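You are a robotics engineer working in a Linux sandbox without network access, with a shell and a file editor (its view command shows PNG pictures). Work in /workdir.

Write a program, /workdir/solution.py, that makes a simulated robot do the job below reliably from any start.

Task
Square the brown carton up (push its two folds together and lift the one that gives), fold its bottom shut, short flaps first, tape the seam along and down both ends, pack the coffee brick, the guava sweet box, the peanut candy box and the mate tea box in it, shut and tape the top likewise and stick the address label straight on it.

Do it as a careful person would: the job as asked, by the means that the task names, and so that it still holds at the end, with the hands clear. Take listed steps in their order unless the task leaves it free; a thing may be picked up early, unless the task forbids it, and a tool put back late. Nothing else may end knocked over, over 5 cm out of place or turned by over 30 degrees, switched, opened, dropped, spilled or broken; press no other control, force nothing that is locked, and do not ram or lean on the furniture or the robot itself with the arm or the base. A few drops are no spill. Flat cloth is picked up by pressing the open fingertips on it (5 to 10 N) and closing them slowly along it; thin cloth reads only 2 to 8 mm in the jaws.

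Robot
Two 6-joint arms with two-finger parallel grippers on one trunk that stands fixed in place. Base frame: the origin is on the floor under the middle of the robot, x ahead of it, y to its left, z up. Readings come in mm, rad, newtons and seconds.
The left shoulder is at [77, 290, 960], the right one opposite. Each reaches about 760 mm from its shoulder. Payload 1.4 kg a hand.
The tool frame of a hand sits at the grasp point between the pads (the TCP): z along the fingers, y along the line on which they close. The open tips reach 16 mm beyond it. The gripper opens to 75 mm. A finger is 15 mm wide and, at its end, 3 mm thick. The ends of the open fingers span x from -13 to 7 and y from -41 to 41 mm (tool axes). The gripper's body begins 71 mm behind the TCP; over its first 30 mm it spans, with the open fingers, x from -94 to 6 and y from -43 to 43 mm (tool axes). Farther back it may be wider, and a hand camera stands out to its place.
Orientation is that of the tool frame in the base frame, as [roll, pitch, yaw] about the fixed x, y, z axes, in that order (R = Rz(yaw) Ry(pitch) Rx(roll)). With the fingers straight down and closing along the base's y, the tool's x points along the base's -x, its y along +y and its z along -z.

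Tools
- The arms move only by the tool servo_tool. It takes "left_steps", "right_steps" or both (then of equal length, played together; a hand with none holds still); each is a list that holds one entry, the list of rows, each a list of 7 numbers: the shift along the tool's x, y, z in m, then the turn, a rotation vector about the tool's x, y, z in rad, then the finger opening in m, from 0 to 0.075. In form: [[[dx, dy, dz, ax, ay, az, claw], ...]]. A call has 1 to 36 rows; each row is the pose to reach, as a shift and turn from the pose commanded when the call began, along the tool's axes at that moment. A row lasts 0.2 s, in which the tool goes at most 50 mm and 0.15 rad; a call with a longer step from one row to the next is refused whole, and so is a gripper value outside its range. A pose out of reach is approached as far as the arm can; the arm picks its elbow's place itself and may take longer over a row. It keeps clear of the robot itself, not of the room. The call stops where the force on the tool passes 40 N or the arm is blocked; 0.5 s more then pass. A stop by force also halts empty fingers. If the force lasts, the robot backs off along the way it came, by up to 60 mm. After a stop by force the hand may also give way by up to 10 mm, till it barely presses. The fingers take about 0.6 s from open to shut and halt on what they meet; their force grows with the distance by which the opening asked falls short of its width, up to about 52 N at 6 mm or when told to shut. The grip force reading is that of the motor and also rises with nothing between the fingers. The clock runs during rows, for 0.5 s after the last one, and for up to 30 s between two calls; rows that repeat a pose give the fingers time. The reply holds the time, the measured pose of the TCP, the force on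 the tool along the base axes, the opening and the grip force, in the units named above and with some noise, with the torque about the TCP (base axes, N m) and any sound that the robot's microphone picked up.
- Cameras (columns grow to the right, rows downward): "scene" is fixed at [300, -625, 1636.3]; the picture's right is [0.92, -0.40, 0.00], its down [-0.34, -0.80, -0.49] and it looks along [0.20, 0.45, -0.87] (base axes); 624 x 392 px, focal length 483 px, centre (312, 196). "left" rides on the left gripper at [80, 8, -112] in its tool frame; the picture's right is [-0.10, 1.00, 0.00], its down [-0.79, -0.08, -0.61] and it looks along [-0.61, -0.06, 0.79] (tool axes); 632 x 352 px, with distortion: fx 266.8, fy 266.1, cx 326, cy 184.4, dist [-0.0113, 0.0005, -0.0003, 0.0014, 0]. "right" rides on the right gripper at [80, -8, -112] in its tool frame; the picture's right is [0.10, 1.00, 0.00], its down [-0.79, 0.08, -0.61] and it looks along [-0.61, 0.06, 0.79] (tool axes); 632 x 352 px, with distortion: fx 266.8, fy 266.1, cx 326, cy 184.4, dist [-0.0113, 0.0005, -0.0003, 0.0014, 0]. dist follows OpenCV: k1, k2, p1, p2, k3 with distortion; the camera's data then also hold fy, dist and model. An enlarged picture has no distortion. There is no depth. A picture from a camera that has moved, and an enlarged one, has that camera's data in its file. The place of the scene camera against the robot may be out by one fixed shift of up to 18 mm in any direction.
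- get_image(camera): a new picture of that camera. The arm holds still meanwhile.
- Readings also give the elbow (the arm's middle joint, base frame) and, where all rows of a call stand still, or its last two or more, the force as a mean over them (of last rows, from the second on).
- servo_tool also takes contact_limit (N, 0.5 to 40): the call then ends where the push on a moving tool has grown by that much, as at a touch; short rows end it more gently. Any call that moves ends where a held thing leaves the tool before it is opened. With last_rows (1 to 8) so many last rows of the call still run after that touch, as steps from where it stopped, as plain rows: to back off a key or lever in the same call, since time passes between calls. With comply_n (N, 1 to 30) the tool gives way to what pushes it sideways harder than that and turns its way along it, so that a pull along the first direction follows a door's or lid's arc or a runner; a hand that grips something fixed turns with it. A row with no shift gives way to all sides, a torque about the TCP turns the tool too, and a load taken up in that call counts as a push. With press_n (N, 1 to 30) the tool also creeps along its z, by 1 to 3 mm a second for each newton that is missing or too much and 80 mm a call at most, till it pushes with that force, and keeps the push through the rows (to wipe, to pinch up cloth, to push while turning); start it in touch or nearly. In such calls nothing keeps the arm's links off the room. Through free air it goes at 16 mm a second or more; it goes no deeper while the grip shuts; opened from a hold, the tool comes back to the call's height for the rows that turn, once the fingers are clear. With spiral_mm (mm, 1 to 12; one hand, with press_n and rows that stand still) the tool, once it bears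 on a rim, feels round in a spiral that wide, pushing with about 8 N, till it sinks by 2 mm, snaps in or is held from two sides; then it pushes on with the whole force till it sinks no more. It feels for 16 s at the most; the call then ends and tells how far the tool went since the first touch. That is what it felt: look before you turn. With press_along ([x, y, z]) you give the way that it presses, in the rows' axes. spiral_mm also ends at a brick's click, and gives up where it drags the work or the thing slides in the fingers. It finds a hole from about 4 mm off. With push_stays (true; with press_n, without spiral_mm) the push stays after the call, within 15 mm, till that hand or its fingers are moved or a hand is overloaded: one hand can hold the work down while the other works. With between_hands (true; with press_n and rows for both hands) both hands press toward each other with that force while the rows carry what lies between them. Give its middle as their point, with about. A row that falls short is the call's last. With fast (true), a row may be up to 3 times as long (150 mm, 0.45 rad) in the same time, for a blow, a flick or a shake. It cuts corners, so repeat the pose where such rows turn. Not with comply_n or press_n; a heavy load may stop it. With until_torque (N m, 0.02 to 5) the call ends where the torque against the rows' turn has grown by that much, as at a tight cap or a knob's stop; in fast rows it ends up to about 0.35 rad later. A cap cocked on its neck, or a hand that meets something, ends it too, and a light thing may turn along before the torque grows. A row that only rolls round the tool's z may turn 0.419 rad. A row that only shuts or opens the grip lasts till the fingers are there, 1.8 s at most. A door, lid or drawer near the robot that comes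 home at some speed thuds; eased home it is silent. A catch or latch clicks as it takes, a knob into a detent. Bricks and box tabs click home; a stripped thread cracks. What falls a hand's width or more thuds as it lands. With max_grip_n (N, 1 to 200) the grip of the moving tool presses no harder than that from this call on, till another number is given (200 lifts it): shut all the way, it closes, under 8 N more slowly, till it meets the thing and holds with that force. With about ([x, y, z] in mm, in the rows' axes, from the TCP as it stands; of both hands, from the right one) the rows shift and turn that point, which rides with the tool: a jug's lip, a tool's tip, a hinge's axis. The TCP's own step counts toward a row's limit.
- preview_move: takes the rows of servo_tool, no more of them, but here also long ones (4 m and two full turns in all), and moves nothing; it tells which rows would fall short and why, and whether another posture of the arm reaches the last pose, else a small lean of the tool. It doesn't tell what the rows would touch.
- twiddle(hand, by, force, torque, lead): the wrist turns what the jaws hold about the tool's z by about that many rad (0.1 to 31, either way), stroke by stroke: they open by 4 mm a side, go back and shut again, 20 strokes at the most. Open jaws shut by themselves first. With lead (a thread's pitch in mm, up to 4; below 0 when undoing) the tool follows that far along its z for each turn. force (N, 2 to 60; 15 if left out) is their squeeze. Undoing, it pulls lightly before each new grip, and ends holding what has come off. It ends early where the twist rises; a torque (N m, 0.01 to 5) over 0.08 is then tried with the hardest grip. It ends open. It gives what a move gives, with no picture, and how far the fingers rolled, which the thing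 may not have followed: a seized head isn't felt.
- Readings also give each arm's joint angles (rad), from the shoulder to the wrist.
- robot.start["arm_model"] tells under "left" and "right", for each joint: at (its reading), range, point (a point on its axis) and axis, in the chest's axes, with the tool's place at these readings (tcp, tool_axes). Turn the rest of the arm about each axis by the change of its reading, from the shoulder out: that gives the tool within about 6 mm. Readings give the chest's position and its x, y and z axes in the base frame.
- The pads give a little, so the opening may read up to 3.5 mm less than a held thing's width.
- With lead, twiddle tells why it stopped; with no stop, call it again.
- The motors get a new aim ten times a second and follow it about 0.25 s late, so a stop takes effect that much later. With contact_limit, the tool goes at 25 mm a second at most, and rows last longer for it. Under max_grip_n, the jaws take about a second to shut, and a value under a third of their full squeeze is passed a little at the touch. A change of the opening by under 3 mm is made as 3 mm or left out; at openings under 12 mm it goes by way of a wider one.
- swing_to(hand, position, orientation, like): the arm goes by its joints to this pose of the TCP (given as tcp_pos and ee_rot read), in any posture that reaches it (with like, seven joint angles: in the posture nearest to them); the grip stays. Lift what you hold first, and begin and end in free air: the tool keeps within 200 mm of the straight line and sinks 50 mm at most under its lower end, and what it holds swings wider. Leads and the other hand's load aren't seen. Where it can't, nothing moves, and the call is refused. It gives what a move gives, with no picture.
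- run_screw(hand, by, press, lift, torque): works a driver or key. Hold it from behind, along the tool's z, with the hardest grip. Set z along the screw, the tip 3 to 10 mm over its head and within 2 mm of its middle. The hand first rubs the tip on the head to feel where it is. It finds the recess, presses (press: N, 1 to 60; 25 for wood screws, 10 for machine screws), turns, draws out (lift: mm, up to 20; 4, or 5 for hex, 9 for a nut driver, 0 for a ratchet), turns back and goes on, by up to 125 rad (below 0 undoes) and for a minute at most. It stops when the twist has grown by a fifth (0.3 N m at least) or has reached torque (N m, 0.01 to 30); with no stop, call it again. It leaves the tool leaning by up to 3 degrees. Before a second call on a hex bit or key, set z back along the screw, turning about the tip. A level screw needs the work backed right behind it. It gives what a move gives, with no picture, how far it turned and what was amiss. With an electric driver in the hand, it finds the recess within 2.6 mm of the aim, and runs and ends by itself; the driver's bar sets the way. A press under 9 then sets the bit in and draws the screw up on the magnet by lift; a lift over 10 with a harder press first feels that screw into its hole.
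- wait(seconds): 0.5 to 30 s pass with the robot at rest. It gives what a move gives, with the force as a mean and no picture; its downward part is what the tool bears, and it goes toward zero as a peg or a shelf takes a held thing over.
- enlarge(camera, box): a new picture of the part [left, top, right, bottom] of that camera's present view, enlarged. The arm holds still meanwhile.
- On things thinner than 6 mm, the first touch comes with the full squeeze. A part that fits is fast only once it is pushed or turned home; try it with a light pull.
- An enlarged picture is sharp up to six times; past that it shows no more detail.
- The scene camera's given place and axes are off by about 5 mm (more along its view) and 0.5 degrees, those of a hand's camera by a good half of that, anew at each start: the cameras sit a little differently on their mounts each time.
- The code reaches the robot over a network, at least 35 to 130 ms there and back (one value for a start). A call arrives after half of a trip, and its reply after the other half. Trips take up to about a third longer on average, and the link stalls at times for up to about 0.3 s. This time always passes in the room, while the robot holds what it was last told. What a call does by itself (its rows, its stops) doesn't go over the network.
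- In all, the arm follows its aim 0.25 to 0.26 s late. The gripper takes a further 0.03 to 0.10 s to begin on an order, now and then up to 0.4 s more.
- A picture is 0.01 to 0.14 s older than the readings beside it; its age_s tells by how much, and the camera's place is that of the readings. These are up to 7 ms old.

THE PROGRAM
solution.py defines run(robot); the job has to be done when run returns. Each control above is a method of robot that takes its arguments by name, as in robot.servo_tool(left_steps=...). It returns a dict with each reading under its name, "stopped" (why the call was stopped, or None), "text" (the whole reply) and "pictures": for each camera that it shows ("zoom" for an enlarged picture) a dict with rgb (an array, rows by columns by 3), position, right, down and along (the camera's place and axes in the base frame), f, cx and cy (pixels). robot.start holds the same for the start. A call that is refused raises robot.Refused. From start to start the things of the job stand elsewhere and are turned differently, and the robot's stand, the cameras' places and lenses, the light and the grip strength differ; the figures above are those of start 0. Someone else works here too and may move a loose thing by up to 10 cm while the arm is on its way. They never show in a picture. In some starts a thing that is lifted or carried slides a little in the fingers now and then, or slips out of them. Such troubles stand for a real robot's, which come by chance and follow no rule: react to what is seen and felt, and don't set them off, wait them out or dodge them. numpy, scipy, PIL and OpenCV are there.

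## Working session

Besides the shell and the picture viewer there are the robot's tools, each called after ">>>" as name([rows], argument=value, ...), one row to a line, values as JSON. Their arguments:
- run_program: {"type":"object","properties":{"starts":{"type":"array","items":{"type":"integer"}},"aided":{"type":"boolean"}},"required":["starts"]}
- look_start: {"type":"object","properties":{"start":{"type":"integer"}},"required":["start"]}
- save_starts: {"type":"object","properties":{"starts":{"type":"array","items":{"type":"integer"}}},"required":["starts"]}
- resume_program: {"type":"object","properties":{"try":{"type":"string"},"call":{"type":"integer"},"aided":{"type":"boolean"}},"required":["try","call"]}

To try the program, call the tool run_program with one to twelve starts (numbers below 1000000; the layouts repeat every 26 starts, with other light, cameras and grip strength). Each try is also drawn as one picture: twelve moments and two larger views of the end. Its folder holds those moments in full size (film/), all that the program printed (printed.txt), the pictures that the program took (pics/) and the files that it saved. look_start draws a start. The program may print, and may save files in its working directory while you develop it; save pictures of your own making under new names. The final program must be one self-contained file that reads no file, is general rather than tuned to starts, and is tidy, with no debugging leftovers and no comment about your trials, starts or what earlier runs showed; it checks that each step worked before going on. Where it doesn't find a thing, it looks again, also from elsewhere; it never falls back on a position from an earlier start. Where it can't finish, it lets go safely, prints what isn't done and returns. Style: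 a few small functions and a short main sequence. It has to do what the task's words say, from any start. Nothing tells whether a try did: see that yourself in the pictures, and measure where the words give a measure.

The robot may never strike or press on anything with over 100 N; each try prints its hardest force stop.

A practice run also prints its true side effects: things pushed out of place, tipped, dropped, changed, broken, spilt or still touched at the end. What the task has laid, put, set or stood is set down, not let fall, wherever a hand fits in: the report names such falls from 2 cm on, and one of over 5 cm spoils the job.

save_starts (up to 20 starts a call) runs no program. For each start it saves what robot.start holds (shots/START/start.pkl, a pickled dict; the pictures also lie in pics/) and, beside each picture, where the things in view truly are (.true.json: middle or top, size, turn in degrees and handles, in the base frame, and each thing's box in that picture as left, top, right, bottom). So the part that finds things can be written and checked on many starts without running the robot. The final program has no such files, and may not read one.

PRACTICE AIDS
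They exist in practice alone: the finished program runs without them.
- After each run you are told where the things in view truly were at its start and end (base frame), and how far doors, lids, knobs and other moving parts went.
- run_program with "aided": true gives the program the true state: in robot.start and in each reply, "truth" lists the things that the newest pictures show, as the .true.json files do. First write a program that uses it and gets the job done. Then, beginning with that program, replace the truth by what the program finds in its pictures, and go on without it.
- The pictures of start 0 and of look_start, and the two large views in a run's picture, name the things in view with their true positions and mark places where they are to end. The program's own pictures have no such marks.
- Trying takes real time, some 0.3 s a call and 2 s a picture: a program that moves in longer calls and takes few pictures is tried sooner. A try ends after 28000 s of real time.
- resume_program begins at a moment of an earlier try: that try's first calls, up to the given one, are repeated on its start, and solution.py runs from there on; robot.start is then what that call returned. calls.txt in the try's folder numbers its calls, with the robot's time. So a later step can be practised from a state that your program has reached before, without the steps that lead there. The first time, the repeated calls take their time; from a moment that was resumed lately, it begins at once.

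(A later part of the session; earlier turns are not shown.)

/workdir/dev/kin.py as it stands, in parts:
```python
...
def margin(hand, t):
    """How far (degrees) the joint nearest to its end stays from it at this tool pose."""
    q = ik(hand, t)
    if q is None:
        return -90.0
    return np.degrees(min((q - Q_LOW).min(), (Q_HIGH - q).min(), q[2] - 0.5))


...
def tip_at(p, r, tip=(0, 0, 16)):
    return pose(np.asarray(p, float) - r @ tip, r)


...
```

View /workdir/view/m.png

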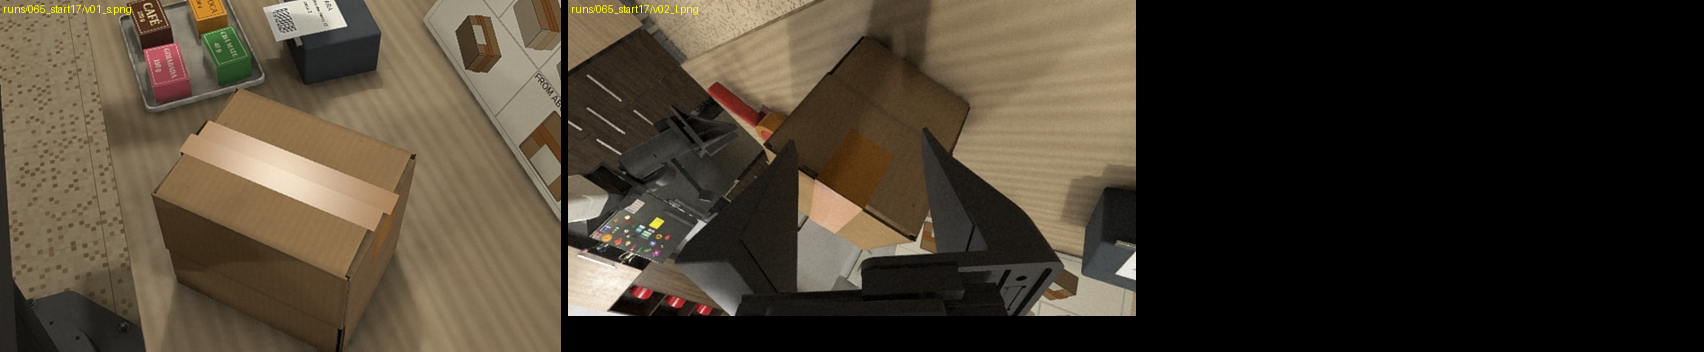

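```bash
cd /workdir
cat > tools/s_flip.py <<'E'
import sys; sys.path.insert(0,'/workdir/dev')
from tape import *
def rotor(c,hd,z,roll,tilt=90,half=78.5): return tip_at(vec(*c,z)-rot(Z,hd)@X*half,aim(hd,tilt,roll))
if __name__=='__main__':
  for hd in (30,45,60):
    for c in ((450,-210),(480,-210),(510,-210),(480,-170),(510,-170)):
        s=f'{hd} {c} '
        for z,rolls in ((853,(-90,90)),(925,(-90,-45,0,45,90)),(806,(-90,90))):
            s+=' |'+''.join(f'{margin("right",rotor(c,hd,z,r)):4.0f}' for r in rolls)
        P=[vec(*c,z)+rot(Z,hd)@X*78.5 for z in (853,925,806)]
        best=max((min(margin('left',tip_at(p,aim(h_,t,r))) for p in P),h_,t,r) for h_ in (hd-180+45,) for t in (60,75,90) for r in (0,-90,90))
        print(s,' left',np.round(best))
E
python3 tools/s_flip.py
```

```text
30 (450, -210)  | -74 -48 | -57 -26 -10 -14 -27 | -74 -53  left [  14. -105.   90.   90.]
30 (480, -210)  | -60 -38 | -38 -17  -6  -9 -19 | -63 -44  left [  13. -105.   90.   90.]
30 (510, -210)  | -48 -30 | -27 -11  -2  -4 -13 | -53 -36  left [ -90. -105.   90.   90.]
30 (480, -170)  | -58 -42 | -36 -17  -6 -10 -22 | -62 -47  left [   9. -105.   90.   90.]
30 (510, -170)  | -46 -32 | -26 -10  -2  -5 -15 | -52 -38  left [   7. -105.   90.   90.]
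45 (450, -210)  | -54 -27 | -33 -13  -2  -3 -11 | -58 -33  left [ 34. -90.  75.   0.]
45 (480, -210)  | -43 -20 | -23  -8   1   1  -6 | -49 -26  left [ 29. -90.  75.   0.]
45 (510, -210)  | -34 -14 | -16  -3   5   5  -1 | -40 -20  left [ 28. -90.  90.  90.]
45 (480, -170)  | -46 -24 | -26  -9  -0  -1  -8 | -52 -30  left [ 29. -90.  75.   0.]
45 (510, -170)  | -36 -17 | -18  -4   4   3  -3 | -42 -23  left [ 24. -90.  90.  90.]
60 (450, -210)  | -32 -11 | -15  -2   0   0   0 | -38 -16  left [ 47. -75.  60.   0.]
60 (480, -210)  | -25  -5 |  -9   2   3   2   2 | -31 -10  left [ 49. -75.  75.   0.]
60 (510, -210)  | -18   0 |  -4   6   5   4   4 | -24  -4  left [ 45. -75.  75.   0.]
60 (480, -170)  | -29  -8 | -12  -0   8   9   4 | -35 -14  left [ 45. -75.  75.   0.]
60 (510, -170)  | -21  -3 |  -6   4  11  10   9 | -27  -7  left [ 44. -75.  75.   0.]
```

```bash
cd /workdir && ls dev tools && wc -l dev/*.py
```

```text
dev:
__pycache__
exp_square.py
flap.py
h.py
kin.py
plan.py
rig.py
tape.py
turn.py

tools:
__pycache__
camerr.py
dry.py
fitk.py
grid.py
last.sh
lay.py
mont.py
rect.py
s_flip.py
s_pinch.py
s_tape.py
s_tape2.py
s_tape3.py
s_turn.py
   27 dev/exp_square.py
   32 dev/flap.py
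  112 dev/h.py
  163 dev/kin.py
   92 dev/plan.py
   95 dev/rig.py
   57 dev/tape.py
   25 dev/turn.py
  603 total
```

```bash
cd /workdir && cat dev/kin.py dev/rig.py
```

```text
import numpy as np
from scipy.spatial.transform import Rotation

PI = np.pi
SIDE = {"left": 1.0, "right": -1.0}
Q_LOW = np.array([-2.583, -1.535, 0.035, -1.535, 0.035, -2.059])
Q_HIGH = np.array([3.019, 2.059, 3.054, 1.535, 3.106, 2.059])
X, Y, Z = np.eye(3)
TABLE = 740.0


def vec(*a):
    return np.array(a, float)


def unit(v):
    return np.asarray(v, float) / np.linalg.norm(v)


def rot(axis, deg):
    x, y, z = unit(axis)
    k = np.array([[0, -z, y], [z, 0, -x], [-y, x, 0]])
    a = np.radians(deg)
    return np.eye(3) + np.sin(a) * k + (1 - np.cos(a)) * k @ k


def pose(p=(0, 0, 0), r=None):
    t = np.eye(4)
    t[:3, 3] = p
    if r is not None:
        t[:3, :3] = r
    return t


def inv(t):
    return pose(-t[:3, :3].T @ t[:3, 3], t[:3, :3].T)


def at(t, p):
    return np.asarray(p, float) @ t[:3, :3].T + t[:3, 3]


def rotvec(r):
    return Rotation.from_matrix(r).as_rotvec()


def from_rotvec(v):
    return Rotation.from_rotvec(v).as_matrix()


def axes(z, x):
    """The turn whose z axis is z and whose x axis lies nearest to x."""
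    z = unit(z)
    y = unit(np.cross(z, x))
    return np.column_stack([np.cross(y, z), y, z])


def blend(a, b, s):
    turn = from_rotvec(s * rotvec(a[:3, :3].T @ b[:3, :3]))
    return pose(a[:3, 3] + s * (b[:3, 3] - a[:3, 3]), a[:3, :3] @ turn)


def links(hand, q):
    """Frames of the six joints and of the tool."""
    s = SIDE[hand]
    d = np.degrees(q)
    steps = [pose((60, 300 * s, 960), rot(Z, -s * d[0])), pose((20, 0, 0), rot(Y, d[1])),
             pose((0, 0, 264), rot(Y, d[2] - 90)), pose((245, 0, 60), rot(Y, d[3] - 90)),
             pose((0, 0, -74), rot(X, s * (d[4] - 90))), pose((0, 0, 0), rot(Z, s * d[5])),
             pose((-44, 0, -166.3), np.diag([-1.0, 1, -1]))]
    out = [steps[0]]
    for step in steps[1:]:
        out.append(out[-1] @ step)
    return out


def fk(hand, q):
    return links(hand, q)[-1]


def ik(hand, t):
    """Joint angles for a tool pose, elbow up; None if it is too far."""
    s = SIDE[hand]
    w = at(t, (-44, 0, -166.3)) - vec(60, 300 * s, 960)
    yaw = np.arctan2(w[1], w[0])
    r = rot(Z, -np.degrees(yaw)) @ t[:3, :3] @ np.diag([-1.0, 1, -1])
    pitch = np.arctan2(r[0, 2], r[2, 2])
    side = -np.arcsin(np.clip(r[1, 2], -1, 1))
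    roll = np.arctan2(r[1, 0], r[1, 1])
    u, v = np.hypot(w[0], w[1]) - 20 + 74 * np.sin(pitch), w[2] + 74 * np.cos(pitch)
    fore = np.hypot(245, 60)
    c = (u * u + v * v - 264 ** 2 - fore ** 2) / (2 * 264 * fore)
    if abs(c) > 1:
        return None
    bend = np.arccos(c)
    q2 = np.arctan2(u, v) - np.arctan2(fore * np.sin(bend), 264 + fore * np.cos(bend))
    q3 = bend + np.arctan2(60, 245)
    return vec(-s * yaw, q2, q3, pitch - q2 - q3 + PI, s * side + PI / 2, s * roll)


def margin(hand, t):
    """How far (degrees) the joint nearest to its end stays from it at this tool pose."""
    q = ik(hand, t)
    if q is None:
        return -90.0
    return np.degrees(min((q - Q_LOW).min(), (Q_HIGH - q).min(), q[2] - 0.5))


DOWN = np.diag([-1.0, 1, -1])


def aim(heading, tilt=0.0, roll=0.0):
    """Fingers down, then leant by tilt so that they point toward heading, and rolled about themselves."""
    return rot(Z, heading) @ rot(Y, -tilt) @ DOWN @ rot(Z, roll)


def tip_at(p, r, tip=(0, 0, 16)):
    return pose(np.asarray(p, float) - r @ tip, r)


def leant(hand, points, r, least=0.0, room=5.0):
    """r, leant away from the shoulder as little as it takes for the fingertips to reach all points."""
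    points = np.reshape(points, (-1, 3))
    out = points.mean(0) - vec(60, 300 * SIDE[hand], 0)
    turns = [rot(np.cross(out, Z), a) @ r for a in np.arange(least, 70, 2.5)]
    free = [min(margin(hand, tip_at(p, t)) for p in points) for t in turns]
    return turns[int(np.argmax(np.minimum(free, room)))]


def hand_points(hand, jaw):
    """Points on the outline of a gripper, in its tool frame."""
    out = []
    for z, back, thick in ((16, -5, 3.5), (0, -16, 6), (-20, -35, 11), (-40, -52, 16), (-58, -80, 21)):
        for s in (-1, 1):
            out += [(6, s * jaw / 2, z), (6, s * (jaw / 2 + thick), z), (back, s * (jaw / 2 + 4), z),
                    (back / 2, s * (jaw / 2 + thick * 0.8), z)]
    out += [(x, y, z) for x in (-94, -69, -44, -19, 6) for y in (-43, -21, 0, 21, 43) for z in (-68, -101)]
    out += [(-44 + 36 * np.cos(a), 36 * np.sin(a), z) for a in np.arange(8) * PI / 4 for z in (-130, -165, -200)]
    out += [(x, 8 * SIDE[hand] + y, z) for x in (30, 60, 92) for y in (-14, 14) for z in (-102, -128)]
    return np.array(out, float)


def box_gap(frame, half, points):
    """The least distance of points from a box; below 0 if one lies inside."""
    d = np.abs(at(inv(frame), points)) - half
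    return (np.linalg.norm(np.maximum(d, 0), axis=-1) + np.minimum(d.max(-1), 0)).min()


def jacobian(hand, q, point):
    """Shift (mm) of a point that rides with the tool, and its turn, for each joint."""
    s, frames = SIDE[hand], links(hand, q)
    ways = [-s * Z, Y, Y, Y, s * X, s * Z]
    spin = np.array([f[:3, :3] @ w for f, w in zip(frames, ways)])
    return np.vstack([np.cross(spin, [point - f[:3, 3] for f in frames[:6]]).T, spin.T])


STIFFNESS = vec(330, 300, 300, 15.5, 14, 9.5)


def loaded(hand, t, force, point=(0, 0, 16)):
    """The pose to command so that the tool, standing at t, pushes with this force at a point of it."""
    q = ik(hand, t)
    return fk(hand, q + jacobian(hand, q, at(t, point))[:3].T @ force / 1000 / STIFFNESS)
from kin import *
import re


class Rig:
    """The two arms: keeps the commanded poses and turns waypoints into rows."""

    def __init__(self, robot):
        self.robot = robot
        self.now = robot.start
        self.cmd = {h: self.read(h) for h in SIDE}
        self.jaw = {h: 75.0 for h in SIDE}

    def call(self, name, **args):
        reply = getattr(self.robot, name)(**args)
        if "time_s" in reply:
            self.now = reply
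        return reply

    def read(self, hand):
        return pose(self.now[hand + "_tcp_pos"], Rotation.from_euler("xyz", self.now[hand + "_ee_rot"]).as_matrix())

    def joints(self, hand):
        return np.delete(np.array(self.now[hand + "_joint angles"], float), 2)

    def force(self, hand):
        return np.array(self.now.get(hand + "_mean force", self.now[hand + "_wrist_force"]), float)

    def width(self, hand):
        return self.now[hand + "_grip_width"]

    def swing(self, hand, t, jaw=None):
        """Goes to a pose by the straight way of the joints."""
        a, b = ik(hand, self.cmd[hand]), ik(hand, t)
        way = [fk(hand, a + s * (b - a)) for s in np.linspace(0, 1, 41)]
        need = max(max(np.linalg.norm(q[:3, 3] - p[:3, 3]) / 42, np.linalg.norm(rotvec(p[:3, :3].T @ q[:3, :3])) / 0.14)
                   for p, q in zip(way, way[1:]))
        n = int(np.ceil(40 * need)) + 1
        jaw = self.jaw[hand] if jaw is None else jaw
        return self.play({hand: [(fk(hand, a + (i + 1) / n * (b - a)), jaw) for i in range(n)]})

    def play(self, rows, **options):
        """rows: for each hand that moves, a list of (pose, opening). Tells whether a touch ended it."""
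        for first in range(0, len(next(iter(rows.values()))), 36):
            part = {h: r[first:first + 36] for h, r in rows.items()}
            steps = {}
            for h, r in part.items():
                rel = [(inv(self.cmd[h]) @ t, w) for t, w in r]
                steps[h + "_steps"] = [[[*(t[:3, 3] / 1000), *rotvec(t[:3, :3]), w / 1000] for t, w in rel]]
            reply = self.call("servo_tool", **steps, **options)
            if reply["stopped"]:
                found = re.search(r"row (\d+)", reply["stopped"])
                for h, r in part.items():
                    self.after_stop(h, r, int(found.group(1)) if found else len(r))
                    if "now the measured one" in reply["stopped"]:
                        self.cmd[h] = self.read(h)
                return True
            for h, r in part.items():
                self.cmd[h], self.jaw[h] = r[-1]
        return False

    def after_stop(self, hand, rows, row):
        track = [self.cmd[hand]] + [t for t, _ in rows[:row]]
        a, b = track[-2:]
        way = b[:3, 3] - a[:3, 3]
        s = (self.read(hand)[:3, 3] - a[:3, 3]) @ way / max(way @ way, 1e-6)
        t = blend(a, b, np.clip(s, 0, 1))
        t[:3, 3] = a[:3, 3] + s * way
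        self.cmd[hand], self.jaw[hand] = t, rows[row - 1][1]

    def move(self, speed=150.0, spin=40.0, jaw=None, hold=0, **args):
        """Straight moves through waypoints (left=..., right=...), both hands in step."""
        ways = {h: np.reshape(args.pop(h), (-1, 4, 4)) for h in SIDE if args.get(h) is not None}
        jaws = {h: (jaw or {}).get(h, self.jaw[h]) for h in ways}
        rows, last = {h: [] for h in ways}, dict(self.cmd)
        for k in range(max(len(w) for w in ways.values())):
            goal = {h: w[min(k, len(w) - 1)] for h, w in ways.items()}
            need = max(max(np.linalg.norm(goal[h][:3, 3] - last[h][:3, 3]) / speed,
                           np.degrees(np.linalg.norm(rotvec(last[h][:3, :3].T @ goal[h][:3, :3]))) / spin) for h in ways)
            n = max(1, int(np.ceil(need / 0.2 - 1e-6)))
            for h in ways:
                rows[h] += [(blend(last[h], goal[h], (i + 1) / n), jaws[h]) for i in range(n)]
            last.update(goal)
        for h in ways:
            rows[h] += [rows[h][-1]] * hold
        return self.play(rows, **args)

    def go(self, hand, t, jaw=None, **args):
        return self.move(**{hand: t}, jaw=None if jaw is None else {hand: jaw}, **args)

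    def shift(self, hand, d, **args):
        return self.go(hand, pose(d) @ self.cmd[hand], **args)

    def grip(self, hand, jaw, **args):
        return self.go(hand, self.cmd[hand], jaw=jaw, hold=1, **args)
```

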